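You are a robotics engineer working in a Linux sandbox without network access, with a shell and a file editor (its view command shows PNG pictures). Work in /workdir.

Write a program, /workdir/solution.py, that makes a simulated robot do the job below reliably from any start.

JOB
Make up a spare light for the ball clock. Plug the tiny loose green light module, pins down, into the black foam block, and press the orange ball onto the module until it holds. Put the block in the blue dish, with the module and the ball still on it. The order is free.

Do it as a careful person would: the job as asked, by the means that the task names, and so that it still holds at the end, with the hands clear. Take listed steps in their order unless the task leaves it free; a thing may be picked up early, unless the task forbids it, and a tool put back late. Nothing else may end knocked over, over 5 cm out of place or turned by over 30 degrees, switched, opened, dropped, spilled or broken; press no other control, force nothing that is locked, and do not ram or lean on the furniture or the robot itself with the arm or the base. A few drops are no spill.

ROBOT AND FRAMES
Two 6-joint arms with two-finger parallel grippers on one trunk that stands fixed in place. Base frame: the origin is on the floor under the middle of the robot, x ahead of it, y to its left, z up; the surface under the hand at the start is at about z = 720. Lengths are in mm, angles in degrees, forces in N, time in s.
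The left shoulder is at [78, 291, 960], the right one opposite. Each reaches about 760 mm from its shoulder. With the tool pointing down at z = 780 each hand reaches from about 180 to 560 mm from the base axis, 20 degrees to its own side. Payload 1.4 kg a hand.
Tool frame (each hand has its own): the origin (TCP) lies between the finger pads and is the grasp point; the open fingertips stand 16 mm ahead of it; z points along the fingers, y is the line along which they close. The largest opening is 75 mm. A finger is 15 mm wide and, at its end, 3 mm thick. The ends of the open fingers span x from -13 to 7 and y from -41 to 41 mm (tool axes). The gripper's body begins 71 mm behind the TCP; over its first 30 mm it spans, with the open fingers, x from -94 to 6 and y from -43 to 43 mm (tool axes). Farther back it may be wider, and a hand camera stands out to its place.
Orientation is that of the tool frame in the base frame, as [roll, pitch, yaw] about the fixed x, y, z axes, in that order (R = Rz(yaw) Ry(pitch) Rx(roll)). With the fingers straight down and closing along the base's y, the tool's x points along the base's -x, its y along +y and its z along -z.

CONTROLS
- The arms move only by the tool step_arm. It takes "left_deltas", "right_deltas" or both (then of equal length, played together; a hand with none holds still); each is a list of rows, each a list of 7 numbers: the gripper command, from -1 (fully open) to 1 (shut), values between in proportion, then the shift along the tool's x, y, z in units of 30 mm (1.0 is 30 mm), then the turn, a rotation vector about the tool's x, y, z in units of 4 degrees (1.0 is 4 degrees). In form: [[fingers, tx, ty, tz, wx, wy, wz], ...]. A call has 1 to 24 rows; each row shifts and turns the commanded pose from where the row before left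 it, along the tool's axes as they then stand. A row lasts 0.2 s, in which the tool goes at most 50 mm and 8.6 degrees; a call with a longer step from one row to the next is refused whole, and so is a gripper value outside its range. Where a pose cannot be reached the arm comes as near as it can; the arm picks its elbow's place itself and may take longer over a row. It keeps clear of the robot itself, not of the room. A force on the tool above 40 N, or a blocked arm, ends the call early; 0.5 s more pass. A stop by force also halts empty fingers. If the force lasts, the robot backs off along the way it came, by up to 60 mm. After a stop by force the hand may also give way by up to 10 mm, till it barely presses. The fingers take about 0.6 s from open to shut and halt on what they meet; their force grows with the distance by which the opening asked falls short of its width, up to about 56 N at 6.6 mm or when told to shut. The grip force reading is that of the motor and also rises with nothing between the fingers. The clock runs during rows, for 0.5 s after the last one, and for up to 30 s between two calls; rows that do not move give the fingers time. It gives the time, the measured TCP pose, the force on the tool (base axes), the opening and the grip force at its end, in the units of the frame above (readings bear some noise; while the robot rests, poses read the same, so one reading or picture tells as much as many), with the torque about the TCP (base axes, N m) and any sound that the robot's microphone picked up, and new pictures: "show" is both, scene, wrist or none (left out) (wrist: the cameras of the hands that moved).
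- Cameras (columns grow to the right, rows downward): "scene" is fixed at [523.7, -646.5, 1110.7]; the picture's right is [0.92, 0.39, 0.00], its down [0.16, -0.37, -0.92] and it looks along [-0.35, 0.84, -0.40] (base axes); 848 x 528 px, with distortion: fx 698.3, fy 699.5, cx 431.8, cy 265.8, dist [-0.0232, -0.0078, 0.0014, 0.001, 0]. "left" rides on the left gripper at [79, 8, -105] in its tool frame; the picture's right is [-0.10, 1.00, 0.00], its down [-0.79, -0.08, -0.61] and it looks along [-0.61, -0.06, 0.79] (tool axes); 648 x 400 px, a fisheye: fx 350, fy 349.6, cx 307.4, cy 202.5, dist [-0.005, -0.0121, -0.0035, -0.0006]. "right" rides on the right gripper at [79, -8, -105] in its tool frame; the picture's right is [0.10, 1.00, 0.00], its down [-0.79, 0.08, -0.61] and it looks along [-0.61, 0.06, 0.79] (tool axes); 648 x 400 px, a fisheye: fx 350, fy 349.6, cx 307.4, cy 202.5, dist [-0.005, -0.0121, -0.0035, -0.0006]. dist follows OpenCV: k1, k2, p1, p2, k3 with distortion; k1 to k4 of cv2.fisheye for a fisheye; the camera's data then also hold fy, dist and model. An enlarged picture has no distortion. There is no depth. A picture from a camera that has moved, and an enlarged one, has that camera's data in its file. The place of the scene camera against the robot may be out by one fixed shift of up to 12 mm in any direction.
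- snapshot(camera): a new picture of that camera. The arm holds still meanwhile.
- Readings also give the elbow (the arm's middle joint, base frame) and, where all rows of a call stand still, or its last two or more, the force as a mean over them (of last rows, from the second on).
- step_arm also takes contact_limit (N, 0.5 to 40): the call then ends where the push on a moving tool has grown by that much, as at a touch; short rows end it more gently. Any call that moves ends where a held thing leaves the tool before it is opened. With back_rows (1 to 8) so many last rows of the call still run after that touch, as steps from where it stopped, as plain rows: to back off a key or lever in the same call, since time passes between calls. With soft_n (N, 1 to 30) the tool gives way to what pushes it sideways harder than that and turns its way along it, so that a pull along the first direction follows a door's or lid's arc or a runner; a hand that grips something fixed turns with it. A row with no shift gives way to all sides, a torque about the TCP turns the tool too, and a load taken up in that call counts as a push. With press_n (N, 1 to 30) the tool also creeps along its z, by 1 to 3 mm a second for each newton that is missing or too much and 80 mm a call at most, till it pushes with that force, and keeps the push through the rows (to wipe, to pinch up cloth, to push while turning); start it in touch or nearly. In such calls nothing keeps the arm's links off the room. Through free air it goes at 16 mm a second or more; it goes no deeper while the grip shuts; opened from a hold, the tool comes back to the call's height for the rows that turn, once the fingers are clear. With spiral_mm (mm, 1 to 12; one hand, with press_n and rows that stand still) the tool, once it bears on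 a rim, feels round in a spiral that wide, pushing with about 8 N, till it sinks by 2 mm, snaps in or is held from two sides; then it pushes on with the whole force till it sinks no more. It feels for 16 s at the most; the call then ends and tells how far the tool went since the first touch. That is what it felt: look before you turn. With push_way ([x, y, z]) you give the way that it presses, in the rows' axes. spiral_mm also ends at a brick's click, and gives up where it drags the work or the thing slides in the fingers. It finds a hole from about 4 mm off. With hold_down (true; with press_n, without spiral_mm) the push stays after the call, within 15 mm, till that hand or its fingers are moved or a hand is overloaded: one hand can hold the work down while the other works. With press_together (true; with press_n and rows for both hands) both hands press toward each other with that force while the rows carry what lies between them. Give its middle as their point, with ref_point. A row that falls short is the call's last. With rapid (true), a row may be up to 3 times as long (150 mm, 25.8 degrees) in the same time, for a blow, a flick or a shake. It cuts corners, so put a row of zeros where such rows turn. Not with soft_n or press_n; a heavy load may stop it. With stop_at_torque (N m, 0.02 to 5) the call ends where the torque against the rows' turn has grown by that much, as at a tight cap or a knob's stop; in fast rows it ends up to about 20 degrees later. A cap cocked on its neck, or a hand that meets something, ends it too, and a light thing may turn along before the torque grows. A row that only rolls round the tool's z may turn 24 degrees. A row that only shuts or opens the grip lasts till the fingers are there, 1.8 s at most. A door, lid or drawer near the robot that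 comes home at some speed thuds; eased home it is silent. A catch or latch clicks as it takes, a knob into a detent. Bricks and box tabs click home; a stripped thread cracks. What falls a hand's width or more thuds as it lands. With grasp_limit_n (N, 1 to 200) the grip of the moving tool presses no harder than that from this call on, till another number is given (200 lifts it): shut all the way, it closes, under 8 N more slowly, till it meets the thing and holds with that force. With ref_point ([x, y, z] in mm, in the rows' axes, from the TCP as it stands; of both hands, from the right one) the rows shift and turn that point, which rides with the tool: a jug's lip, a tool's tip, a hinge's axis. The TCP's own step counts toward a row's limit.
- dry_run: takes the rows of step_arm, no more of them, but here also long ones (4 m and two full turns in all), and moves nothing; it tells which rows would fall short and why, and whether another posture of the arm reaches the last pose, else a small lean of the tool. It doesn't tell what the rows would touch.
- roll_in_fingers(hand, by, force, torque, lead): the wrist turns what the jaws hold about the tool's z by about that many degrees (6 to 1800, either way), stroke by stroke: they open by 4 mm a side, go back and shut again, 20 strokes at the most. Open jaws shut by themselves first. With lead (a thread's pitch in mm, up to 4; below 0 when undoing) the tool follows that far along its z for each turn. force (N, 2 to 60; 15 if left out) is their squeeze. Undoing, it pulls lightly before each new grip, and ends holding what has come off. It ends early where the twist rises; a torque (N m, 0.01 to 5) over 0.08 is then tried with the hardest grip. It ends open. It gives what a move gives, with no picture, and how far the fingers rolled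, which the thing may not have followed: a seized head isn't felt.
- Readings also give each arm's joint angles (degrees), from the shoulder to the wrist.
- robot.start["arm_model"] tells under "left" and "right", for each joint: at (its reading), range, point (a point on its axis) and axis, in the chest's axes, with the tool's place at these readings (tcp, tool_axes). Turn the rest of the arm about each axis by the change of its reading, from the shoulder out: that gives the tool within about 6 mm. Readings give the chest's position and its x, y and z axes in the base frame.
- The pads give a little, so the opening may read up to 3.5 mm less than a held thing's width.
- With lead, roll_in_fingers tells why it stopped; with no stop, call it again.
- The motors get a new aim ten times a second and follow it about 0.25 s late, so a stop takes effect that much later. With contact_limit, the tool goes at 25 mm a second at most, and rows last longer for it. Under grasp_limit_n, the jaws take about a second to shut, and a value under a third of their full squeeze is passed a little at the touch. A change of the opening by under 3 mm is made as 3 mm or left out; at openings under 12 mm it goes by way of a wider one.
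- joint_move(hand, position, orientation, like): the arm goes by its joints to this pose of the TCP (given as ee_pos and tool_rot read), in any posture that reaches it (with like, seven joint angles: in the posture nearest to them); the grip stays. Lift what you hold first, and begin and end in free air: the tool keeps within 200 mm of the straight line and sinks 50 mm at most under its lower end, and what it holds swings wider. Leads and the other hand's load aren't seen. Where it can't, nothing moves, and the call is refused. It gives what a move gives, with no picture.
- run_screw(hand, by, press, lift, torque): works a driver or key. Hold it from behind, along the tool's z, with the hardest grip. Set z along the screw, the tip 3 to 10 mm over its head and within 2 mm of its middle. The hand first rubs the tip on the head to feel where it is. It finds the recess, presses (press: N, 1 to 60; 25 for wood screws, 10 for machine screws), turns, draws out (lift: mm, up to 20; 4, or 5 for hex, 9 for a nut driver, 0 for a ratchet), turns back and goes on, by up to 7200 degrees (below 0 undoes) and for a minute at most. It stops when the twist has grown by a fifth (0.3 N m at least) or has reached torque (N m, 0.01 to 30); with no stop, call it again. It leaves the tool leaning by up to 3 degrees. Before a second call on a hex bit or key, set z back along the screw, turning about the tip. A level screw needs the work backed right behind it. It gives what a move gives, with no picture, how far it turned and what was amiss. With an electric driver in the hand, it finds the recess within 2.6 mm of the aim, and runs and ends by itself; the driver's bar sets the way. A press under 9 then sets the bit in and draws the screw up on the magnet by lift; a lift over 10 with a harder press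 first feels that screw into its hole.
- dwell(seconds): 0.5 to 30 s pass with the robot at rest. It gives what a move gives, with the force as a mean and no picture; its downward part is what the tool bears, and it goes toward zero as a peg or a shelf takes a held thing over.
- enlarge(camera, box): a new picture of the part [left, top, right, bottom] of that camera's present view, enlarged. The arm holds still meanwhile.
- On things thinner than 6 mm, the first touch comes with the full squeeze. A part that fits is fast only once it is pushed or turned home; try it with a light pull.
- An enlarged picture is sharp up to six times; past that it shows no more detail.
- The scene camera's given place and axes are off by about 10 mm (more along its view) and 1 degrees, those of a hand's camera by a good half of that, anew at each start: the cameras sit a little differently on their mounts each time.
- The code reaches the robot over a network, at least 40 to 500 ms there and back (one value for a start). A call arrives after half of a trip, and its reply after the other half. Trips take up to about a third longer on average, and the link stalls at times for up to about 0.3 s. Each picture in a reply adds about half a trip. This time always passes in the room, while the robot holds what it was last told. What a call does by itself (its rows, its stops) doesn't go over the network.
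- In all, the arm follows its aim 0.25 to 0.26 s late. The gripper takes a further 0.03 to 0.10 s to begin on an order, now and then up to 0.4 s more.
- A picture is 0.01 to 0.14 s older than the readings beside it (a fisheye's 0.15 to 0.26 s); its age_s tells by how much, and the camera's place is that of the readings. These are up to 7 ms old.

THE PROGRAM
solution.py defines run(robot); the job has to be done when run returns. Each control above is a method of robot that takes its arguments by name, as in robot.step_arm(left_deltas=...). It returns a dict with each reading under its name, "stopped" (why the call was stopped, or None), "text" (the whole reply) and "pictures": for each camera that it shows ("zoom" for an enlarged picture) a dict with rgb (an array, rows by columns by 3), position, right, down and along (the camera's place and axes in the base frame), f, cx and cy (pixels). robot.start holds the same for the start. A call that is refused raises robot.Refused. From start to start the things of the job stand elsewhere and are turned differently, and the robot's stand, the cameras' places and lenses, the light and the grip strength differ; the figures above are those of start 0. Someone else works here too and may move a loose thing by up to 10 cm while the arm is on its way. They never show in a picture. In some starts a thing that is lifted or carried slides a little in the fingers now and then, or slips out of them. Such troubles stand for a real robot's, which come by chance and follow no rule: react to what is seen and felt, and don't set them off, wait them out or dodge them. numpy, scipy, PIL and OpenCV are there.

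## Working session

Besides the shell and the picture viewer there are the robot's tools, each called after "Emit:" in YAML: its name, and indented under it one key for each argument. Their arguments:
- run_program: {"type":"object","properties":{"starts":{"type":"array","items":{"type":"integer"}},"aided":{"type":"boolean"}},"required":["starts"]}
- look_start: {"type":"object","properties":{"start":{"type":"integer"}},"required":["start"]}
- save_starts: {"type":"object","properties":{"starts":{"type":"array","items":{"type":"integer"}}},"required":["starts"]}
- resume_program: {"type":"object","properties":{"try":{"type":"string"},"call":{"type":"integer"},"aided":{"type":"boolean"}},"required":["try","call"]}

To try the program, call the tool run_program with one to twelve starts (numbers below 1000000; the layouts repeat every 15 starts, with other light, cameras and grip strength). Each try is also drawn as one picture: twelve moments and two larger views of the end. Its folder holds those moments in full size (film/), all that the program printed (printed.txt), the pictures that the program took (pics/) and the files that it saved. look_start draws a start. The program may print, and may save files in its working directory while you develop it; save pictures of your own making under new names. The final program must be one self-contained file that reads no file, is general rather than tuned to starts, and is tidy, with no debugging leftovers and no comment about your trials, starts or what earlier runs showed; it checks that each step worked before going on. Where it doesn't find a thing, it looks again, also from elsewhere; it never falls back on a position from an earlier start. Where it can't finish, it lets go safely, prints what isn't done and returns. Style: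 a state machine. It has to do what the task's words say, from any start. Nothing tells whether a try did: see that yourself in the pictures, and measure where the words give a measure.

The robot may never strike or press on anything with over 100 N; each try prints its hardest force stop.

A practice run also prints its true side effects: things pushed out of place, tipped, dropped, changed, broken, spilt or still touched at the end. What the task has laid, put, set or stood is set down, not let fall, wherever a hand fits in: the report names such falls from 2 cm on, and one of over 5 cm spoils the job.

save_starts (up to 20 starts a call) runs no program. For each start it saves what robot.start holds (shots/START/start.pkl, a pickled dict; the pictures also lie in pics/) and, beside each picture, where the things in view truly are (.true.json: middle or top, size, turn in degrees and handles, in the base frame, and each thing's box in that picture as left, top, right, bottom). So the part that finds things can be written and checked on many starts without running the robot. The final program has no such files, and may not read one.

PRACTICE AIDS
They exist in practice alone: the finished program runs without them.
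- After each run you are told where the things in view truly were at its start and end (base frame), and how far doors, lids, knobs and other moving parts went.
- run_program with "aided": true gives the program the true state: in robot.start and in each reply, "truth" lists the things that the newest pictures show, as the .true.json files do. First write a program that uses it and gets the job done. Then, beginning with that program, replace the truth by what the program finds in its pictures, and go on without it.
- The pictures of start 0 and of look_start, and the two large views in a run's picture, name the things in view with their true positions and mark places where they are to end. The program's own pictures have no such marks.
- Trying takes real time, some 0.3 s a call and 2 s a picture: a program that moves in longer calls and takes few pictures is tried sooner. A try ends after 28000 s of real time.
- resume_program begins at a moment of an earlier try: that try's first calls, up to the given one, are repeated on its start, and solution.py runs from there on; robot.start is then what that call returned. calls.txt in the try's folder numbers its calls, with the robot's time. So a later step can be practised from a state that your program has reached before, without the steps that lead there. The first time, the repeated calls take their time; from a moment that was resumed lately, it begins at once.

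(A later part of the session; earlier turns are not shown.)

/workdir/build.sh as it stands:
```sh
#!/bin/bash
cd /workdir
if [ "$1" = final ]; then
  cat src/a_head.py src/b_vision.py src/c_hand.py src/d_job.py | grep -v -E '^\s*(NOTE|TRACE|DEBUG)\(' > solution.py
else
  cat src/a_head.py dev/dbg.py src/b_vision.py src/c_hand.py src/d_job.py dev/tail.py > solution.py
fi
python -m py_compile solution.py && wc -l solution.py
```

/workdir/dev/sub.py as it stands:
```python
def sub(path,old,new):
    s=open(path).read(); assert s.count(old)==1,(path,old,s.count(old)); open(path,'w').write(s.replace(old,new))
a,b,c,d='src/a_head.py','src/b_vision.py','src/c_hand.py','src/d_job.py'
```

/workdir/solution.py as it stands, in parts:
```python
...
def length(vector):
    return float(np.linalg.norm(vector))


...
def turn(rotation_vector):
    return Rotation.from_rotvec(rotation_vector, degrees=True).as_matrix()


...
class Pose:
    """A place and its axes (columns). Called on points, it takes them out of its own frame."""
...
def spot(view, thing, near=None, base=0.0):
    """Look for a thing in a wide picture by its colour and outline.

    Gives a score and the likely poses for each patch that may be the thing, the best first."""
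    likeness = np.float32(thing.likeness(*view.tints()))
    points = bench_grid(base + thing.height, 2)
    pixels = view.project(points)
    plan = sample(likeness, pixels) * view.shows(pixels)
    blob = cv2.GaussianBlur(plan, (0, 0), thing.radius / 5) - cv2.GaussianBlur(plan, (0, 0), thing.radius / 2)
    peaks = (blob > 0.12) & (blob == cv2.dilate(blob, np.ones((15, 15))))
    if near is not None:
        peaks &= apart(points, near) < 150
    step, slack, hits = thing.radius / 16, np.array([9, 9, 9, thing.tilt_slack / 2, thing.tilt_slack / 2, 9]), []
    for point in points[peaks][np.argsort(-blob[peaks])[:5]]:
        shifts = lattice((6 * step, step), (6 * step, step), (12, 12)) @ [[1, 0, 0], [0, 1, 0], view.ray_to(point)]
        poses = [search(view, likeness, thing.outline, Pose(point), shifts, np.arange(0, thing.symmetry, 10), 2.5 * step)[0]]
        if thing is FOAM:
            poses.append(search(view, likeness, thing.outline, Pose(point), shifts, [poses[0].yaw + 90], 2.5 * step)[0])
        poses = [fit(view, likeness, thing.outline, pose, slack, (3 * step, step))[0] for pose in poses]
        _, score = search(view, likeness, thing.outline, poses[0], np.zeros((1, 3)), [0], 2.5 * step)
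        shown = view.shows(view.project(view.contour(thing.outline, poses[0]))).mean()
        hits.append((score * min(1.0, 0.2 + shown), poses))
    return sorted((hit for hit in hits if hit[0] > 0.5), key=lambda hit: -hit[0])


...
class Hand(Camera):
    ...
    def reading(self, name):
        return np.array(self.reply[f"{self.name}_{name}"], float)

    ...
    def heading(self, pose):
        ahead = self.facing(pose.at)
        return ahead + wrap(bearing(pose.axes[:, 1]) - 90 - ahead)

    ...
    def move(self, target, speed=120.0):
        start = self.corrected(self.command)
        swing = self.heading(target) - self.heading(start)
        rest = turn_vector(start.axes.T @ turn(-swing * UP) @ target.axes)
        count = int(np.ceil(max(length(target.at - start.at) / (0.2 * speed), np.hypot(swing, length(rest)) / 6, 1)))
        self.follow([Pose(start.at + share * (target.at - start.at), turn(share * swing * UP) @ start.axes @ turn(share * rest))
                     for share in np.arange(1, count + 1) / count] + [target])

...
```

Emit:
run_program:
  starts: [400,401,402,403,404,405,406,407,408,409,410,411]

```text
start 400: the program ran to its end; ended at 351 s after 483 calls; force stops 0; side effects: none; picture: runs/070_start400/film.png
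truly, at the start (base frame, mm): black foam block middle [523.0, 127.0, 724.0], turned -55.0 degrees; light module from the foam block middle [389.0, 146.0, 724.0], turned -15.0 degrees; blue dish middle [362.0, 25.0, 731.0], turned 68.0 degrees; tester contact slider middle [597.0, 328.0, 745.0], slid to -0.0 (shut 0.0, open 12.0); cell tester middle [615.0, 360.0, 733.0], turned -90.0 degrees; ping pong ball middle [580.0, 10.0, 740.0], turned -90.0 degrees; alkaline cell middle [568.0, 490.0, 729.0], turned -90.0 degrees; alkaline cell middle [588.0, 490.0, 729.0], turned -90.0 degrees; small cell tray middle [600.0, 490.0, 726.0], turned -90.0 degrees; rechargeable cell middle [608.0, 490.0, 729.0], turned -90.0 degrees
truly, at the end (base frame, mm): black foam block middle [362.0, 29.0, 726.0], turned -60.0 degrees; light module from the foam block middle [362.0, 29.0, 734.0], turned -60.0 degrees; blue dish middle [362.0, 25.0, 731.0], turned 68.0 degrees; ping pong ball middle [362.0, 29.0, 753.0], turned -73.0 degrees; tester contact slider middle [597.0, 328.0, 745.0], slid to -0.0 (shut 0.0, open 12.0); green carrier board middle [645.0, -305.0, 757.0], turned -86.0 degrees; alkaline cell middle [568.0, 490.0, 729.0], turned -90.0 degrees
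truly, parts that move: tester contact slider slides from 0 (shut) to 12 (open) mm: -0 at the start, -0 to -0 on the way, -0 at the end
BRING_PART: the foam block is no longer under the hand
The spare light stands in the dish.

start 401: the program ran to its end; ended at 419 s after 396 calls; force stops 0; side effects: none; picture: runs/070_start401/film.png
truly, at the start (base frame, mm): black foam block middle [436.0, 113.0, 724.0], turned 2.0 degrees; light module from the foam block middle [337.0, 232.0, 724.0], turned -139.0 degrees; blue dish middle [374.0, -150.0, 731.0], turned 38.0 degrees; ping pong ball middle [480.0, 10.0, 740.0], turned -90.0 degrees; green carrier board middle [545.0, -305.0, 757.0], turned -86.0 degrees; sleeve offcut middle [622.0, -190.0, 757.0], turned -98.0 degrees; tester contact slider middle [497.0, 328.0, 745.0], slid to -0.0 (shut 0.0, open 12.0); offcut tin middle [635.0, -195.0, 761.0], turned -84.0 degrees; sleeve offcut middle [635.0, -195.0, 757.0], turned -84.0 degrees; bare copper lead middle [605.0, -280.0, 754.0], turned -70.0 degrees; sleeve offcut middle [648.0, -200.0, 757.0], turned -70.0 degrees; cell tester middle [515.0, 360.0, 733.0], turned -90.0 degrees; soldering iron middle [640.0, -415.0, 787.0], turned 0.0 degrees
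truly, at the end (base frame, mm): black foam block middle [380.0, -149.0, 726.0], turned -22.0 degrees; light module from the foam block middle [380.0, -149.0, 734.0], turned 158.0 degrees; blue dish middle [374.0, -150.0, 731.0], turned 38.0 degrees; ping pong ball middle [380.0, -149.0, 753.0], turned -105.0 degrees; tester contact slider middle [497.0, 328.0, 745.0], slid to -0.0 (shut 0.0, open 12.0); green carrier board middle [545.0, -305.0, 757.0], turned -86.0 degrees; alkaline cell middle [468.0, 490.0, 729.0], turned -90.0 degrees; cell tester middle [515.0, 360.0, 733.0], turned -90.0 degrees; alkaline cell middle [488.0, 490.0, 729.0], turned -90.0 degrees; small cell tray middle [500.0, 490.0, 726.0], turned -90.0 degrees; bare copper lead middle [605.0, -280.0, 754.0], turned -70.0 degrees; sleeve offcut middle [622.0, -190.0, 757.0], turned -98.0 degrees; rechargeable cell middle [508.0, 490.0, 729.0], turned -90.0 degrees; offcut tin middle [635.0, -195.0, 761.0], turned -84.0 degrees; sleeve offcut middle [635.0, -195.0, 757.0], turned -84.0 degrees; rechargeable cell middle [528.0, 490.0, 729.0], turned -90.0 degrees
truly, parts that move: tester contact slider slides from 0 (shut) to 12 (open) mm: -0 at the start, -0 to -0 on the way, -0 at the end; top right parts cabinet drawer slides from 0 (shut) to 125 (open) mm: 0 at the start, 0 to 0 on the way, 0 at the end; second right parts cabinet drawer slides from 0 (shut) to 125 (open) mm: 0 at the start, 0 to 0 on the way, 0 at the end; third right parts cabinet drawer slides from 0 (shut) to 125 (open) mm: 0 at the start, 0 to 0 on the way, 0 at the end
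BRING_PART: stopped in row 7 (left hand): the held thing left the tool; the commanded pose is now the measured one
BRING_PART: stopped in row 8 (left hand): the held thing left the tool; the commanded pose is now the measured one
The spare light stands in the dish.

start 402: the program ran to its end; ended at 384 s after 362 calls; force stops 0; side effects: none; picture: runs/070_start402/film.png
truly, at the start (base frame, mm): black foam block middle [483.0, -21.0, 724.0], turned -161.0 degrees; light module from the foam block middle [284.0, 19.0, 724.0], turned -122.0 degrees; blue dish middle [366.0, -249.0, 731.0], turned 3.0 degrees; green carrier board middle [545.0, -405.0, 757.0], turned -86.0 degrees; alkaline cell middle [468.0, 390.0, 729.0], turned -90.0 degrees; ping pong ball middle [480.0, -90.0, 740.0], turned -90.0 degrees; alkaline cell middle [488.0, 390.0, 729.0], turned -90.0 degrees; sponge middle [500.0, 505.0, 736.0]; small cell tray middle [500.0, 390.0, 726.0], turned -90.0 degrees; rechargeable cell middle [508.0, 390.0, 729.0], turned -90.0 degrees; sleeve offcut middle [622.0, -290.0, 757.0], turned -98.0 degrees; rechargeable cell middle [528.0, 390.0, 729.0], turned -90.0 degrees; offcut tin middle [635.0, -295.0, 761.0], turned -84.0 degrees; red flat cell tub middle [480.0, 605.0, 745.0], turned -90.0 degrees; tester contact slider middle [497.0, 228.0, 745.0], slid to -0.0 (shut 0.0, open 12.0); cell tester middle [515.0, 260.0, 733.0], turned -90.0 degrees
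truly, at the end (base frame, mm): black foam block middle [366.0, -249.0, 726.0], turned 175.0 degrees; light module from the foam block middle [366.0, -249.0, 734.0], turned -5.0 degrees; blue dish middle [366.0, -249.0, 731.0], turned 3.0 degrees; ping pong ball middle [366.0, -249.0, 753.0], turned -108.0 degrees; alkaline cell middle [468.0, 390.0, 729.0], turned -90.0 degrees; alkaline cell middle [488.0, 390.0, 729.0], turned -90.0 degrees; tester contact slider middle [497.0, 228.0, 745.0], slid to -0.0 (shut 0.0, open 12.0); small cell tray middle [500.0, 390.0, 726.0], turned -90.0 degrees; rechargeable cell middle [508.0, 390.0, 729.0], turned -90.0 degrees; cell tester middle [515.0, 260.0, 733.0], turned -90.0 degrees; rechargeable cell middle [528.0, 390.0, 729.0], turned -90.0 degrees; sponge middle [500.0, 505.0, 736.0]; green carrier board middle [545.0, -405.0, 757.0], turned -86.0 degrees; sleeve offcut middle [622.0, -290.0, 757.0], turned -98.0 degrees; offcut tin middle [635.0, -295.0, 761.0], turned -84.0 degrees; red flat cell tub middle [480.0, 605.0, 745.0], turned -90.0 degrees
truly, parts that move: tester contact slider slides from 0 (shut) to 12 (open) mm: -0 at the start, -0 to -0 on the way, -0 at the end
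The spare light stands in the dish.

start 403: the program ran to its end; ended at 292 s after 318 calls; force stops 0; side effects: none; picture: runs/070_start403/film.png
truly, at the start (base frame, mm): black foam block middle [449.0, -76.0, 724.0], turned 8.0 degrees; light module from the foam block middle [291.0, 83.0, 724.0], turned 115.0 degrees; blue dish middle [378.0, -211.0, 731.0], turned 33.0 degrees; ping pong ball middle [530.0, -40.0, 740.0], turned -90.0 degrees; tester contact slider middle [547.0, 278.0, 745.0], slid to -0.0 (shut 0.0, open 12.0); cell tester middle [565.0, 310.0, 733.0], turned -90.0 degrees; green carrier board middle [595.0, -355.0, 757.0], turned -86.0 degrees; alkaline cell middle [518.0, 440.0, 729.0], turned -90.0 degrees
truly, at the end (base frame, mm): black foam block middle [380.0, -212.0, 726.0], turned -5.0 degrees; light module from the foam block middle [380.0, -212.0, 734.0], turned 175.0 degrees; blue dish middle [378.0, -211.0, 731.0], turned 33.0 degrees; ping pong ball middle [380.0, -212.0, 753.0], turned -103.0 degrees; alkaline cell middle [518.0, 440.0, 729.0], turned -90.0 degrees; tester contact slider middle [547.0, 278.0, 745.0], slid to -0.0 (shut 0.0, open 12.0); alkaline cell middle [538.0, 440.0, 729.0], turned -90.0 degrees; green carrier board middle [595.0, -355.0, 757.0], turned -86.0 degrees; cell tester middle [565.0, 310.0, 733.0], turned -90.0 degrees; small cell tray middle [550.0, 440.0, 726.0], turned -90.0 degrees; rechargeable cell middle [558.0, 440.0, 729.0], turned -90.0 degrees; rechargeable cell middle [578.0, 440.0, 729.0], turned -90.0 degrees
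truly, parts that move: tester contact slider slides from 0 (shut) to 12 (open) mm: -0 at the start, -0 to -0 on the way, -0 at the end
The spare light stands in the dish.

start 404: the program ran to its end; ended at 320 s after 326 calls; force stops 0; side effects: none; picture: runs/070_start404/film.png
truly, at the start (base frame, mm): black foam block middle [494.0, 175.0, 724.0], turned 75.0 degrees; light module from the foam block middle [367.0, 92.0, 724.0], turned -17.0 degrees; blue dish middle [332.0, -145.0, 731.0], turned -64.0 degrees; tester contact slider middle [597.0, 328.0, 745.0], slid to -0.0 (shut 0.0, open 12.0); ping pong ball middle [580.0, 10.0, 740.0], turned -90.0 degrees; cell tester middle [615.0, 360.0, 733.0], turned -90.0 degrees; green carrier board middle [645.0, -305.0, 757.0], turned -86.0 degrees; alkaline cell middle [568.0, 490.0, 729.0], turned -90.0 degrees; alkaline cell middle [588.0, 490.0, 729.0], turned -90.0 degrees
truly, at the end (base frame, mm): black foam block middle [333.0, -141.0, 726.0], turned 30.0 degrees; light module from the foam block middle [333.0, -141.0, 734.0], turned 30.0 degrees; blue dish middle [332.0, -145.0, 731.0], turned -64.0 degrees; ping pong ball middle [333.0, -141.0, 753.0], turned -123.0 degrees; green carrier board middle [645.0, -305.0, 757.0], turned -86.0 degrees; tester contact slider middle [597.0, 328.0, 745.0], slid to -0.0 (shut 0.0, open 12.0); alkaline cell middle [568.0, 490.0, 729.0], turned -90.0 degrees
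truly, parts that move: tester contact slider slides from 0 (shut) to 12 (open) mm: -0 at the start, -0 to -0 on the way, -0 at the end
The spare light stands in the dish.

start 405: the program ran to its end; ended at 216 s after 303 calls; force stops 0; side effects: none; picture: runs/070_start405/film.png
truly, at the start (base frame, mm): black foam block middle [396.0, 63.0, 724.0], turned -21.0 degrees; light module from the foam block middle [271.0, 194.0, 724.0], turned 134.0 degrees; blue dish middle [351.0, -160.0, 731.0], turned -145.0 degrees; ping pong ball middle [480.0, -40.0, 740.0], turned -90.0 degrees; tester contact slider middle [497.0, 279.0, 745.0], slid to -0.0 (shut 0.0, open 12.0); cell tester middle [515.0, 310.0, 733.0], turned -90.0 degrees; green carrier board middle [545.0, -355.0, 757.0], turned -86.0 degrees; offcut tin middle [635.0, -245.0, 761.0], turned -84.0 degrees; alkaline cell middle [468.0, 440.0, 729.0], turned -90.0 degrees; alkaline cell middle [488.0, 440.0, 729.0], turned -90.0 degrees; small cell tray middle [500.0, 440.0, 726.0], turned -90.0 degrees; rechargeable cell middle [508.0, 440.0, 729.0], turned -90.0 degrees
truly, at the end (base frame, mm): black foam block middle [352.0, -161.0, 726.0], turned -54.0 degrees; light module from the foam block middle [352.0, -161.0, 734.0], turned 126.0 degrees; blue dish middle [351.0, -160.0, 731.0], turned -145.0 degrees; ping pong ball middle [352.0, -161.0, 753.0], turned -97.0 degrees; tester contact slider middle [497.0, 279.0, 745.0], slid to -0.0 (shut 0.0, open 12.0); alkaline cell middle [468.0, 440.0, 729.0], turned -90.0 degrees; alkaline cell middle [488.0, 440.0, 729.0], turned -90.0 degrees; cell tester middle [515.0, 310.0, 733.0], turned -90.0 degrees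; green carrier board middle [545.0, -355.0, 757.0], turned -86.0 degrees; small cell tray middle [500.0, 440.0, 726.0], turned -90.0 degrees; rechargeable cell middle [508.0, 440.0, 729.0], turned -90.0 degrees; rechargeable cell middle [528.0, 440.0, 729.0], turned -90.0 degrees; offcut tin middle [635.0, -245.0, 761.0], turned -84.0 degrees; sponge middle [500.0, 555.0, 736.0]
truly, parts that move: tester contact slider slides from 0 (shut) to 12 (open) mm: -0 at the start, -0 to -0 on the way, -0 at the end
The spare light stands in the dish.

start 406: the program ran to its end; ended at 245 s after 353 calls; force stops 0; side effects: none; picture: runs/070_start406/film.png
truly, at the start (base frame, mm): black foam block middle [475.0, 58.0, 724.0], turned -63.0 degrees; light module from the foam block middle [339.0, 164.0, 724.0], turned 78.0 degrees; blue dish middle [329.0, -182.0, 731.0], turned -127.0 degrees; ping pong ball middle [530.0, -40.0, 740.0], turned -90.0 degrees; tester contact slider middle [547.0, 279.0, 745.0], slid to -0.0 (shut 0.0, open 12.0); cell tester middle [565.0, 310.0, 733.0], turned -90.0 degrees; green carrier board middle [595.0, -355.0, 757.0], turned -86.0 degrees; offcut tin middle [685.0, -245.0, 761.0], turned -84.0 degrees
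truly, at the end (base frame, mm): black foam block middle [327.0, -183.0, 726.0], turned -102.0 degrees; light module from the foam block middle [327.0, -183.0, 734.0], turned 78.0 degrees; blue dish middle [329.0, -182.0, 731.0], turned -127.0 degrees; ping pong ball middle [327.0, -183.0, 753.0], turned -95.0 degrees; alkaline cell middle [518.0, 440.0, 729.0], turned -90.0 degrees; tester contact slider middle [547.0, 279.0, 745.0], slid to -0.0 (shut 0.0, open 12.0); alkaline cell middle [538.0, 440.0, 729.0], turned -90.0 degrees; cell tester middle [565.0, 310.0, 733.0], turned -90.0 degrees; green carrier board middle [595.0, -355.0, 757.0], turned -86.0 degrees; small cell tray middle [550.0, 440.0, 726.0], turned -90.0 degrees; rechargeable cell middle [558.0, 440.0, 729.0], turned -90.0 degrees; rechargeable cell middle [578.0, 440.0, 729.0], turned -90.0 degrees
truly, parts that move: tester contact slider slides from 0 (shut) to 12 (open) mm: -0 at the start, -0 to -0 on the way, -0 at the end
The spare light stands in the dish.

start 407: the program ran to its end; ended at 276 s after 338 calls; force stops 0; side effects: none; picture: runs/070_start407/film.png
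truly, at the start (base frame, mm): black foam block middle [430.0, 14.0, 724.0], turned 63.0 degrees; light module from the foam block middle [372.0, 194.0, 724.0], turned 170.0 degrees; blue dish middle [243.0, -95.0, 731.0], turned 16.0 degrees; ping pong ball middle [480.0, -90.0, 740.0], turned -90.0 degrees; tester contact slider middle [497.0, 228.0, 745.0], slid to -0.0 (shut 0.0, open 12.0); cell tester middle [515.0, 260.0, 733.0], turned -90.0 degrees; alkaline cell middle [468.0, 390.0, 729.0], turned -90.0 degrees; alkaline cell middle [488.0, 390.0, 729.0], turned -90.0 degrees; small cell tray middle [500.0, 390.0, 726.0], turned -90.0 degrees; rechargeable cell middle [508.0, 390.0, 729.0], turned -90.0 degrees; rechargeable cell middle [528.0, 390.0, 729.0], turned -90.0 degrees; green carrier board middle [545.0, -405.0, 757.0], turned -86.0 degrees; offcut tin middle [635.0, -295.0, 761.0], turned -84.0 degrees
truly, at the end (base frame, mm): black foam block middle [245.0, -94.0, 726.0], turned 61.0 degrees; light module from the foam block middle [245.0, -94.0, 734.0], turned 61.0 degrees; blue dish middle [243.0, -95.0, 731.0], turned 16.0 degrees; ping pong ball middle [245.0, -94.0, 753.0], turned -67.0 degrees; alkaline cell middle [468.0, 390.0, 729.0], turned -90.0 degrees; alkaline cell middle [488.0, 390.0, 729.0], turned -90.0 degrees; tester contact slider middle [497.0, 228.0, 745.0], slid to -0.0 (shut 0.0, open 12.0); small cell tray middle [500.0, 390.0, 726.0], turned -90.0 degrees; rechargeable cell middle [508.0, 390.0, 729.0], turned -90.0 degrees; cell tester middle [515.0, 260.0, 733.0], turned -90.0 degrees; rechargeable cell middle [528.0, 390.0, 729.0], turned -90.0 degrees; sponge middle [500.0, 505.0, 736.0]; green carrier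 board middle [545.0, -405.0, 757.0], turned -86.0 degrees; offcut tin middle [635.0, -295.0, 761.0], turned -84.0 degrees; red flat cell tub middle [480.0, 605.0, 745.0], turned -90.0 degrees
truly, parts that move: tester contact slider slides from 0 (shut) to 12 (open) mm: -0 at the start, -0 to -0 on the way, -0 at the end; third right parts cabinet drawer slides from 0 (shut) to 125 (open) mm: 0 at the start, 0 to 0 on the way, 0 at the end; bottom right parts cabinet drawer slides from 0 (shut) to 125 (open) mm: 0 at the start, 0 to 0 on the way, 0 at the end; second right parts cabinet drawer slides from 0 (shut) to 125 (open) mm: 0 at the start, 0 to 0 on the way, 0 at the end
The spare light stands in the dish.

start 408: the program ran to its end; ended at 352 s after 328 calls; force stops 0; side effects: none; picture: runs/070_start408/film.png
truly, at the start (base frame, mm): black foam block middle [461.0, -111.0, 724.0], turned -136.0 degrees; light module from the foam block middle [327.0, 45.0, 724.0], turned 171.0 degrees; blue dish middle [245.0, -114.0, 731.0], turned -172.0 degrees; tester contact slider middle [547.0, 228.0, 745.0], slid to -0.0 (shut 0.0, open 12.0); cell tester middle [565.0, 260.0, 733.0], turned -90.0 degrees; ping pong ball middle [530.0, -90.0, 740.0], turned -90.0 degrees; alkaline cell middle [518.0, 390.0, 729.0], turned -90.0 degrees; alkaline cell middle [538.0, 390.0, 729.0], turned -90.0 degrees; green carrier board middle [595.0, -405.0, 757.0], turned -86.0 degrees; small cell tray middle [550.0, 390.0, 726.0], turned -90.0 degrees; rechargeable cell middle [558.0, 390.0, 729.0], turned -90.0 degrees; rechargeable cell middle [578.0, 390.0, 729.0], turned -90.0 degrees; sleeve offcut middle [672.0, -290.0, 757.0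], turned -98.0 degrees; offcut tin middle [685.0, -295.0, 761.0], turned -84.0 degrees; sleeve offcut middle [685.0, -295.0, 757.0], turned -84.0 degrees; sleeve offcut middle [698.0, -300.0, 757.0], turned -70.0 degrees
truly, at the end (base frame, mm): black foam block middle [244.0, -115.0, 726.0], turned -118.0 degrees; light module from the foam block middle [244.0, -115.0, 734.0], turned 62.0 degrees; blue dish middle [245.0, -114.0, 731.0], turned -172.0 degrees; ping pong ball middle [244.0, -115.0, 753.0], turned -69.0 degrees; alkaline cell middle [518.0, 390.0, 729.0], turned -90.0 degrees; alkaline cell middle [538.0, 390.0, 729.0], turned -90.0 degrees; tester contact slider middle [547.0, 228.0, 745.0], slid to -0.0 (shut 0.0, open 12.0); small cell tray middle [550.0, 390.0, 726.0], turned -90.0 degrees; rechargeable cell middle [558.0, 390.0, 729.0], turned -90.0 degrees; cell tester middle [565.0, 260.0, 733.0], turned -90.0 degrees; rechargeable cell middle [578.0, 390.0, 729.0], turned -90.0 degrees; sponge middle [550.0, 505.0, 736.0]; green carrier board middle [595.0, -405.0, 757.0], turned -86.0 degrees
truly, parts that move: tester contact slider slides from 0 (shut) to 12 (open) mm: -0 at the start, -0 to -0 on the way, -0 at the end
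The spare light stands in the dish.

start 409: the program ran to its end; ended at 372 s after 322 calls; force stops 0; side effects: none; picture: runs/070_start409/film.png
truly, at the start (base frame, mm): black foam block middle [473.0, 59.0, 724.0], turned 124.0 degrees; light module from the foam block middle [363.0, 260.0, 724.0], turned 121.0 degrees; blue dish middle [320.0, -106.0, 731.0], turned -98.0 degrees; ping pong ball middle [480.0, -40.0, 740.0], turned -90.0 degrees; tester contact slider middle [497.0, 278.0, 745.0], slid to -0.0 (shut 0.0, open 12.0); cell tester middle [515.0, 310.0, 733.0], turned -90.0 degrees; alkaline cell middle [468.0, 440.0, 729.0], turned -90.0 degrees; alkaline cell middle [488.0, 440.0, 729.0], turned -90.0 degrees; small cell tray middle [500.0, 440.0, 726.0], turned -90.0 degrees; rechargeable cell middle [508.0, 440.0, 729.0], turned -90.0 degrees; rechargeable cell middle [528.0, 440.0, 729.0], turned -90.0 degrees; offcut tin middle [635.0, -245.0, 761.0], turned -84.0 degrees; green carrier board middle [545.0, -355.0, 757.0], turned -86.0 degrees; blue jumper wire middle [702.0, -9.0, 753.0]; white jumper wire middle [705.0, -13.0, 756.0]; yellow jumper wire middle [701.0, -6.0, 749.0]
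truly, at the end (base frame, mm): black foam block middle [323.0, -107.0, 726.0], turned 91.0 degrees; light module from the foam block middle [323.0, -107.0, 734.0], turned 92.0 degrees; blue dish middle [320.0, -106.0, 731.0], turned -98.0 degrees; ping pong ball middle [323.0, -107.0, 753.0], turned -86.0 degrees; tester contact slider middle [497.0, 278.0, 745.0], slid to -0.0 (shut 0.0, open 12.0); alkaline cell middle [468.0, 440.0, 729.0], turned -90.0 degrees; alkaline cell middle [488.0, 440.0, 729.0], turned -90.0 degrees; cell tester middle [515.0, 310.0, 733.0], turned -90.0 degrees; small cell tray middle [500.0, 440.0, 726.0], turned -90.0 degrees; rechargeable cell middle [508.0, 440.0, 729.0], turned -90.0 degrees; green carrier board middle [545.0, -355.0, 757.0], turned -86.0 degrees; rechargeable cell middle [528.0, 440.0, 729.0], turned -90.0 degrees; offcut tin middle [635.0, -245.0, 761.0], turned -84.0 degrees; sponge middle [500.0, 555.0, 736.0]
truly, parts that move: tester contact slider slides from 0 (shut) to 12 (open) mm: -0 at the start, -0 to -0 on the way, -0 at the end; third right parts cabinet drawer slides from 0 (shut) to 125 (open) mm: 0 at the start, 0 to 0 on the way, 0 at the end; bottom right parts cabinet drawer slides from 0 (shut) to 125 (open) mm: 0 at the start, 0 to 0 on the way, 0 at the end
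The spare light stands in the dish.

start 410: the program ran to its end; ended at 722 s after 607 calls; force stops 0; side effects: none; picture: runs/070_start410/film.png
truly, at the start (base frame, mm): black foam block middle [508.0, 105.0, 724.0], turned 102.0 degrees; light module from the foam block middle [395.0, 76.0, 724.0], turned -48.0 degrees; blue dish middle [457.0, -146.0, 731.0], turned 121.0 degrees; tester contact slider middle [597.0, 278.0, 745.0], slid to -0.0 (shut 0.0, open 12.0); ping pong ball middle [580.0, -40.0, 740.0], turned -90.0 degrees; cell tester middle [615.0, 310.0, 733.0], turned -90.0 degrees; alkaline cell middle [568.0, 440.0, 729.0], turned -90.0 degrees; green carrier board middle [645.0, -355.0, 757.0], turned -86.0 degrees; alkaline cell middle [588.0, 440.0, 729.0], turned -90.0 degrees; small cell tray middle [600.0, 440.0, 726.0], turned -90.0 degrees; rechargeable cell middle [608.0, 440.0, 729.0], turned -90.0 degrees; rechargeable cell middle [628.0, 440.0, 729.0], turned -90.0 degrees; offcut tin middle [735.0, -245.0, 761.0], turned -84.0 degrees
truly, at the end (base frame, mm): black foam block middle [457.0, -147.0, 726.0], turned 54.0 degrees; light module from the foam block middle [457.0, -147.0, 734.0], turned -126.0 degrees; blue dish middle [457.0, -146.0, 731.0], turned 121.0 degrees; ping pong ball middle [457.0, -147.0, 753.0], turned -94.0 degrees; alkaline cell middle [568.0, 440.0, 729.0], turned -90.0 degrees; tester contact slider middle [597.0, 278.0, 745.0], slid to -0.0 (shut 0.0, open 12.0); alkaline cell middle [588.0, 440.0, 729.0], turned -90.0 degrees
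truly, parts that move: tester contact slider slides from 0 (shut) to 12 (open) mm: -0 at the start, -0 to -0 on the way, -0 at the end; black binding post turns from 0 (shut) to 270 (open) degrees: -0 at the start, -0 to -0 on the way, -0 at the end
BRING_PART: stopped in row 5 (left hand): the held thing left the tool; the commanded pose is now the measured one
PULL_PART: the ball does not go home
The spare light stands in the dish.

start 411: the program ran to its end; ended at 320 s after 344 calls; force stops 0; side effects: none; picture: runs/070_start411/film.png
truly, at the start (base frame, mm): black foam block middle [473.0, 29.0, 724.0], turned -87.0 degrees; light module from the foam block middle [364.0, 250.0, 724.0], turned -90.0 degrees; blue dish middle [326.0, -244.0, 731.0], turned -180.0 degrees; tester contact slider middle [547.0, 278.0, 745.0], slid to -0.0 (shut 0.0, open 12.0); ping pong ball middle [530.0, -40.0, 740.0], turned -90.0 degrees; cell tester middle [565.0, 310.0, 733.0], turned -90.0 degrees; alkaline cell middle [518.0, 440.0, 729.0], turned -90.0 degrees; alkaline cell middle [538.0, 440.0, 729.0], turned -90.0 degrees; small cell tray middle [550.0, 440.0, 726.0], turned -90.0 degrees; rechargeable cell middle [558.0, 440.0, 729.0], turned -90.0 degrees; rechargeable cell middle [578.0, 440.0, 729.0], turned -90.0 degrees; green carrier board middle [595.0, -355.0, 757.0], turned -86.0 degrees
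truly, at the end (base frame, mm): black foam block middle [325.0, -244.0, 726.0], turned -137.0 degrees; light module from the foam block middle [325.0, -244.0, 734.0], turned -137.0 degrees; blue dish middle [326.0, -244.0, 731.0], turned -180.0 degrees; ping pong ball middle [325.0, -244.0, 753.0], turned -107.0 degrees; alkaline cell middle [518.0, 440.0, 729.0], turned -90.0 degrees; tester contact slider middle [547.0, 278.0, 745.0], slid to -0.0 (shut 0.0, open 12.0); alkaline cell middle [538.0, 440.0, 729.0], turned -90.0 degrees; green carrier board middle [595.0, -355.0, 757.0], turned -86.0 degrees; cell tester middle [565.0, 310.0, 733.0], turned -90.0 degrees; small cell tray middle [550.0, 440.0, 726.0], turned -90.0 degrees; rechargeable cell middle [558.0, 440.0, 729.0], turned -90.0 degrees; rechargeable cell middle [578.0, 440.0, 729.0], turned -90.0 degrees
truly, parts that move: tester contact slider slides from 0 (shut) to 12 (open) mm: -0 at the start, -0 to -0 on the way, -0 at the end
The spare light stands in the dish.
```

View /workdir/runs/070_start401/film.png

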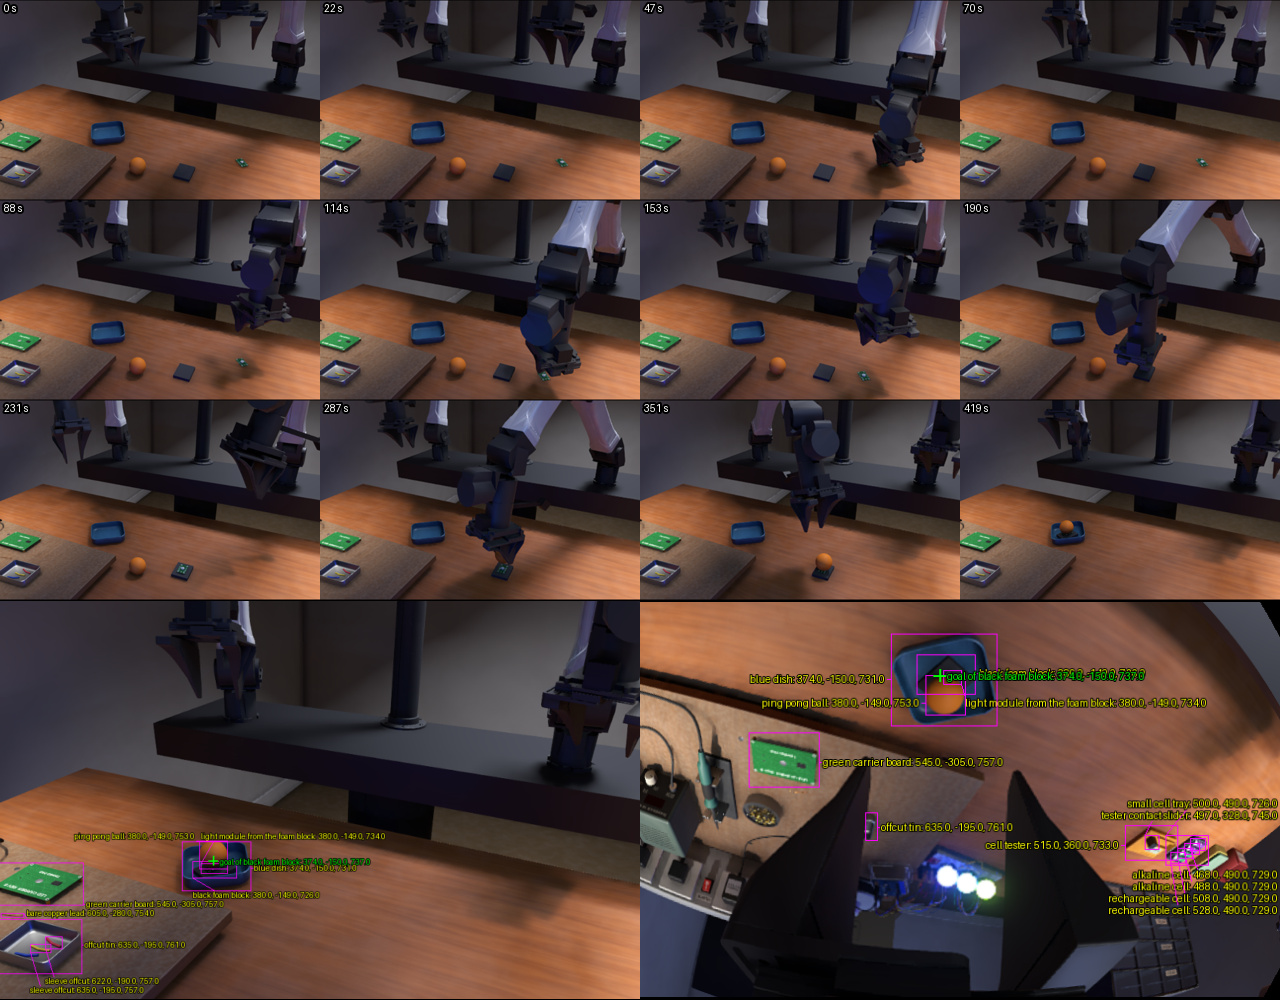

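```bash
cd /workdir; awk 'length>122{print FILENAME": "FNR": "length}' src/*.py; cat dev/sum.py; ls runs/070_start410
```

```text
src/b_vision.py: 270: 125
src/c_hand.py: 31: 123
src/c_hand.py: 116: 128
src/d_job.py: 79: 132
src/d_job.py: 529: 130
import re,glob,sys
for d in sorted(sum([glob.glob('/workdir/runs/'+p) for p in sys.argv[1:]],[])):
    o=[]
    for l in open(d+'/trace.txt'):
        l=re.sub(r'\s+',' ',l).strip()
        if l.startswith('STATE'):
            s=l.split()[1]
            if s not in('SURVEY','PULL_PART','LEAVE_PART'): o.append(('\n  ' if s[:4] in('PICK','FETC') else '')+s.replace('_PART',''))
        elif l.startswith('slant'): o.append('s'+l[6:])
        elif l.startswith('gap'):
            v=[float(x) for x in l[5:-1].split()]
            if v[2]<5: o.append('(%.1f %.1f %.1f)'%tuple(v))
        elif l.startswith('pull'): o.append('pull'+(l.split()[-1] if 'None' in l else '%.0f'%float(l[6:-1].split()[2])))
        elif l.startswith('check'): o.append(l)
        if 'heard' in l: o.append(re.search(r"'heard': '(.+?)'",l)[1].upper())
        if 'left the tool' in l: o.append('OUT')
    print(d.split('/')[-1],*o)
calls.txt
film
film.png
pics
printed.txt
solution.py
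```

```bash
cd /workdir; cmp solution.py dev/final_v5.py && echo same; sed -n 270p src/b_vision.py; sed -n '31p;116p' src/c_hand.py; sed -n '79p;529p' src/d_job.py; python - <<'E'
import ast,re
s=open('solution.py').read(); t=ast.parse(s)
names=set()
for n in ast.walk(t):
    if isinstance(n,(ast.FunctionDef,ast.ClassDef)): names.add(n.name)
    elif isinstance(n,ast.Name) and isinstance(n.ctx,ast.Store): names.add(n.id)
    elif isinstance(n,ast.alias): names.add((n.asname or n.name))
print([n for n in names if len(re.findall(r'\b'+re.escape(n)+r'\b',s,re.I))<2])
E
for s in 400 401 410; do echo == $s; cat runs/070_start$s/printed.txt; done
```

```text
same
        poses = [search(view, likeness, thing.outline, Pose(point), shifts, np.arange(0, thing.symmetry, 10), 2.5 * step)[0]]
        return Pose(self.reading("ee_pos"), Rotation.from_euler("xyz", self.reading("tool_rot"), degrees=True).as_matrix())
        self.follow([Pose(start.at + share * (target.at - start.at), turn(share * swing * UP) @ start.axes @ turn(share * rest))
            NOTE("locate", thing.name, [(camera.name[0], poses[0].at[:2], round(float(score), 2)) for score, poses, camera in hits])
        steps = ("the module is not plugged into the foam block", "the ball is not on the module", "the block is not in the dish")
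['__matmul__', '__call__']
== 400
BRING_PART: the foam block is no longer under the hand
The spare light stands in the dish.
== 401
BRING_PART: stopped in row 7 (left hand): the held thing left the tool; the commanded pose is now the measured one
BRING_PART: stopped in row 8 (left hand): the held thing left the tool; the commanded pose is now the measured one
The spare light stands in the dish.
== 410
BRING_PART: stopped in row 5 (left hand): the held thing left the tool; the commanded pose is now the measured one
PULL_PART: the ball does not go home
The spare light stands in the dish.
```

```bash
cd /workdir && python - <<'E'
exec(open('dev/sub.py').read())
sub(b,'''    step, slack, hits = thing.radius / 16, np.array([9, 9, 9, thing.tilt_slack / 2, thing.tilt_slack / 2, 9]), []
''','''    step, yaws, hits = thing.radius / 16, np.arange(0, thing.symmetry, 10), []
    slack = np.array([9, 9, 9, thing.tilt_slack / 2, thing.tilt_slack / 2, 9])
''')
sub(b,"shifts, np.arange(0, thing.symmetry, 10), 2.5 * step)[0]]","shifts, yaws, 2.5 * step)[0]]")
sub(c,'''        return Pose(self.reading("ee_pos"), Rotation.from_euler("xyz", self.reading("tool_rot"), degrees=True).as_matrix())
''','''        axes = Rotation.from_euler("xyz", self.reading("tool_rot"), degrees=True).as_matrix()
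        return Pose(self.reading("ee_pos"), axes)
''')
sub(c,'''        swing = self.heading(target) - self.heading(start)
''','''        way, swing = target.at - start.at, self.heading(target) - self.heading(start)
''')
sub(c,"max(length(target.at - start.at) / (0.2 * speed)","max(length(way) / (0.2 * speed)")
sub(c,"Pose(start.at + share * (target.at - start.at), turn(","Pose(start.at + share * way, turn(")
sub(d,'''        steps = ("the module is not plugged into the foam block", "the ball is not on the module", "the block is not in the dish")
''','''        steps = ("the module is not plugged into the foam block", "the ball is not on the module",
                 "the block is not in the dish")
''')
E
./build.sh final && diff dev/final_v5.py solution.py | grep -c '^[<>]'; grep -n -E "NOTE|TRACE|DEBUG|truth|open\(" solution.py; awk 'length>122' solution.py | wc -l; grep -n '#' solution.py | cut -c1-150
```

```text
1186 solution.py
17
0
33:# Where the left hand looks over the bench, and where it waits: x, y, z, heading, slant. The right one mirrors it.
46:# The dips and twists that work the ball onto the module.
51:# A finger's outline as its hand camera sees it: tool axes, with y counted from the pad.
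56:# ---------------------------------------------------------------- geometry
143:# ---------------------------------------------------------------- outlines
144:# An outline is an array of short segments that run clockwise round a thing as the camera sees it.
220:    height: float                # of its origin over what it lies on
222:    symmetry: float              # the turn after which it looks the same
223:    likeness: Callable           # 0 to 1, from redness, blueness and brightness against the bench's
226:    contrast: tuple              # weights of log red, green and blue that are high inside it; none: any change counts
227:    grain: float                 # the size of the sharp outline's finest detail
229:    least_support: float = 0.6   # the share of the sharp outline that has to lie on edges
253:# The module again, known by its board alone, for when it does not lie flat on its pins.
260:# ---------------------------------------------------------------- vision
457:# ---------------------------------------------------------------- arms
647:# ---------------------------------------------------------------- handling
651:    hold: tuple      # the thing's origin in the tool frame
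652:    period: float    # the turn after which the same grasp serves again
655:    width: float     # a smaller opening means that the thing is not held
673:        self.places = {}        # where each thing was last seen at rest
674:        self.stack = [FOAM]     # the parts that hold together, from the bottom up
675:        self.skew = 0.0         # how the module is turned on the block
676:        self.held = None        # the thing between the fingers
677:        self.hold = None        # its pose in the tool frame
678:        self.pickup = None      # the tool's readings where it was taken
704:    # ---- looking
773:    # ---- carrying
913:    # ---- joining
966:# ---------------------------------------------------------------- state machine
995:        self.patience = 0       # when it is used up, the part is put back, where it rights itself, and taken anew
```

```bash
cd /workdir; cp solution.py dev/final_v6.py; rm -rf src_v6; cp -r src src_v6; diff dev/final_v5.py solution.py; python -m py_compile solution.py && echo ok; ls runs | tail -2
```

```text
409c409,410
<     step, slack, hits = thing.radius / 16, np.array([9, 9, 9, thing.tilt_slack / 2, thing.tilt_slack / 2, 9]), []
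---
>     step, yaws, hits = thing.radius / 16, np.arange(0, thing.symmetry, 10), []
>     slack = np.array([9, 9, 9, thing.tilt_slack / 2, thing.tilt_slack / 2, 9])
412c413
<         poses = [search(view, likeness, thing.outline, Pose(point), shifts, np.arange(0, thing.symmetry, 10), 2.5 * step)[0]]
---
>         poses = [search(view, likeness, thing.outline, Pose(point), shifts, yaws, 2.5 * step)[0]]
486c487,488
<         return Pose(self.reading("ee_pos"), Rotation.from_euler("xyz", self.reading("tool_rot"), degrees=True).as_matrix())
---
>         axes = Rotation.from_euler("xyz", self.reading("tool_rot"), degrees=True).as_matrix()
>         return Pose(self.reading("ee_pos"), axes)
567c569
<         swing = self.heading(target) - self.heading(start)
---
>         way, swing = target.at - start.at, self.heading(target) - self.heading(start)
569,570c571,572
<         count = int(np.ceil(max(length(target.at - start.at) / (0.2 * speed), np.hypot(swing, length(rest)) / 6, 1)))
<         self.follow([Pose(start.at + share * (target.at - start.at), turn(share * swing * UP) @ start.axes @ turn(share * rest))
---
>         count = int(np.ceil(max(length(way) / (0.2 * speed), np.hypot(swing, length(rest)) / 6, 1)))
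>         self.follow([Pose(start.at + share * way, turn(share * swing * UP) @ start.axes @ turn(share * rest))
1165c1167,1168
<         steps = ("the module is not plugged into the foam block", "the ball is not on the module", "the block is not in the dish")
---
>         steps = ("the module is not plugged into the foam block", "the ball is not on the module",
>                  "the block is not in the dish")
ok
070_start410
070_start411
```

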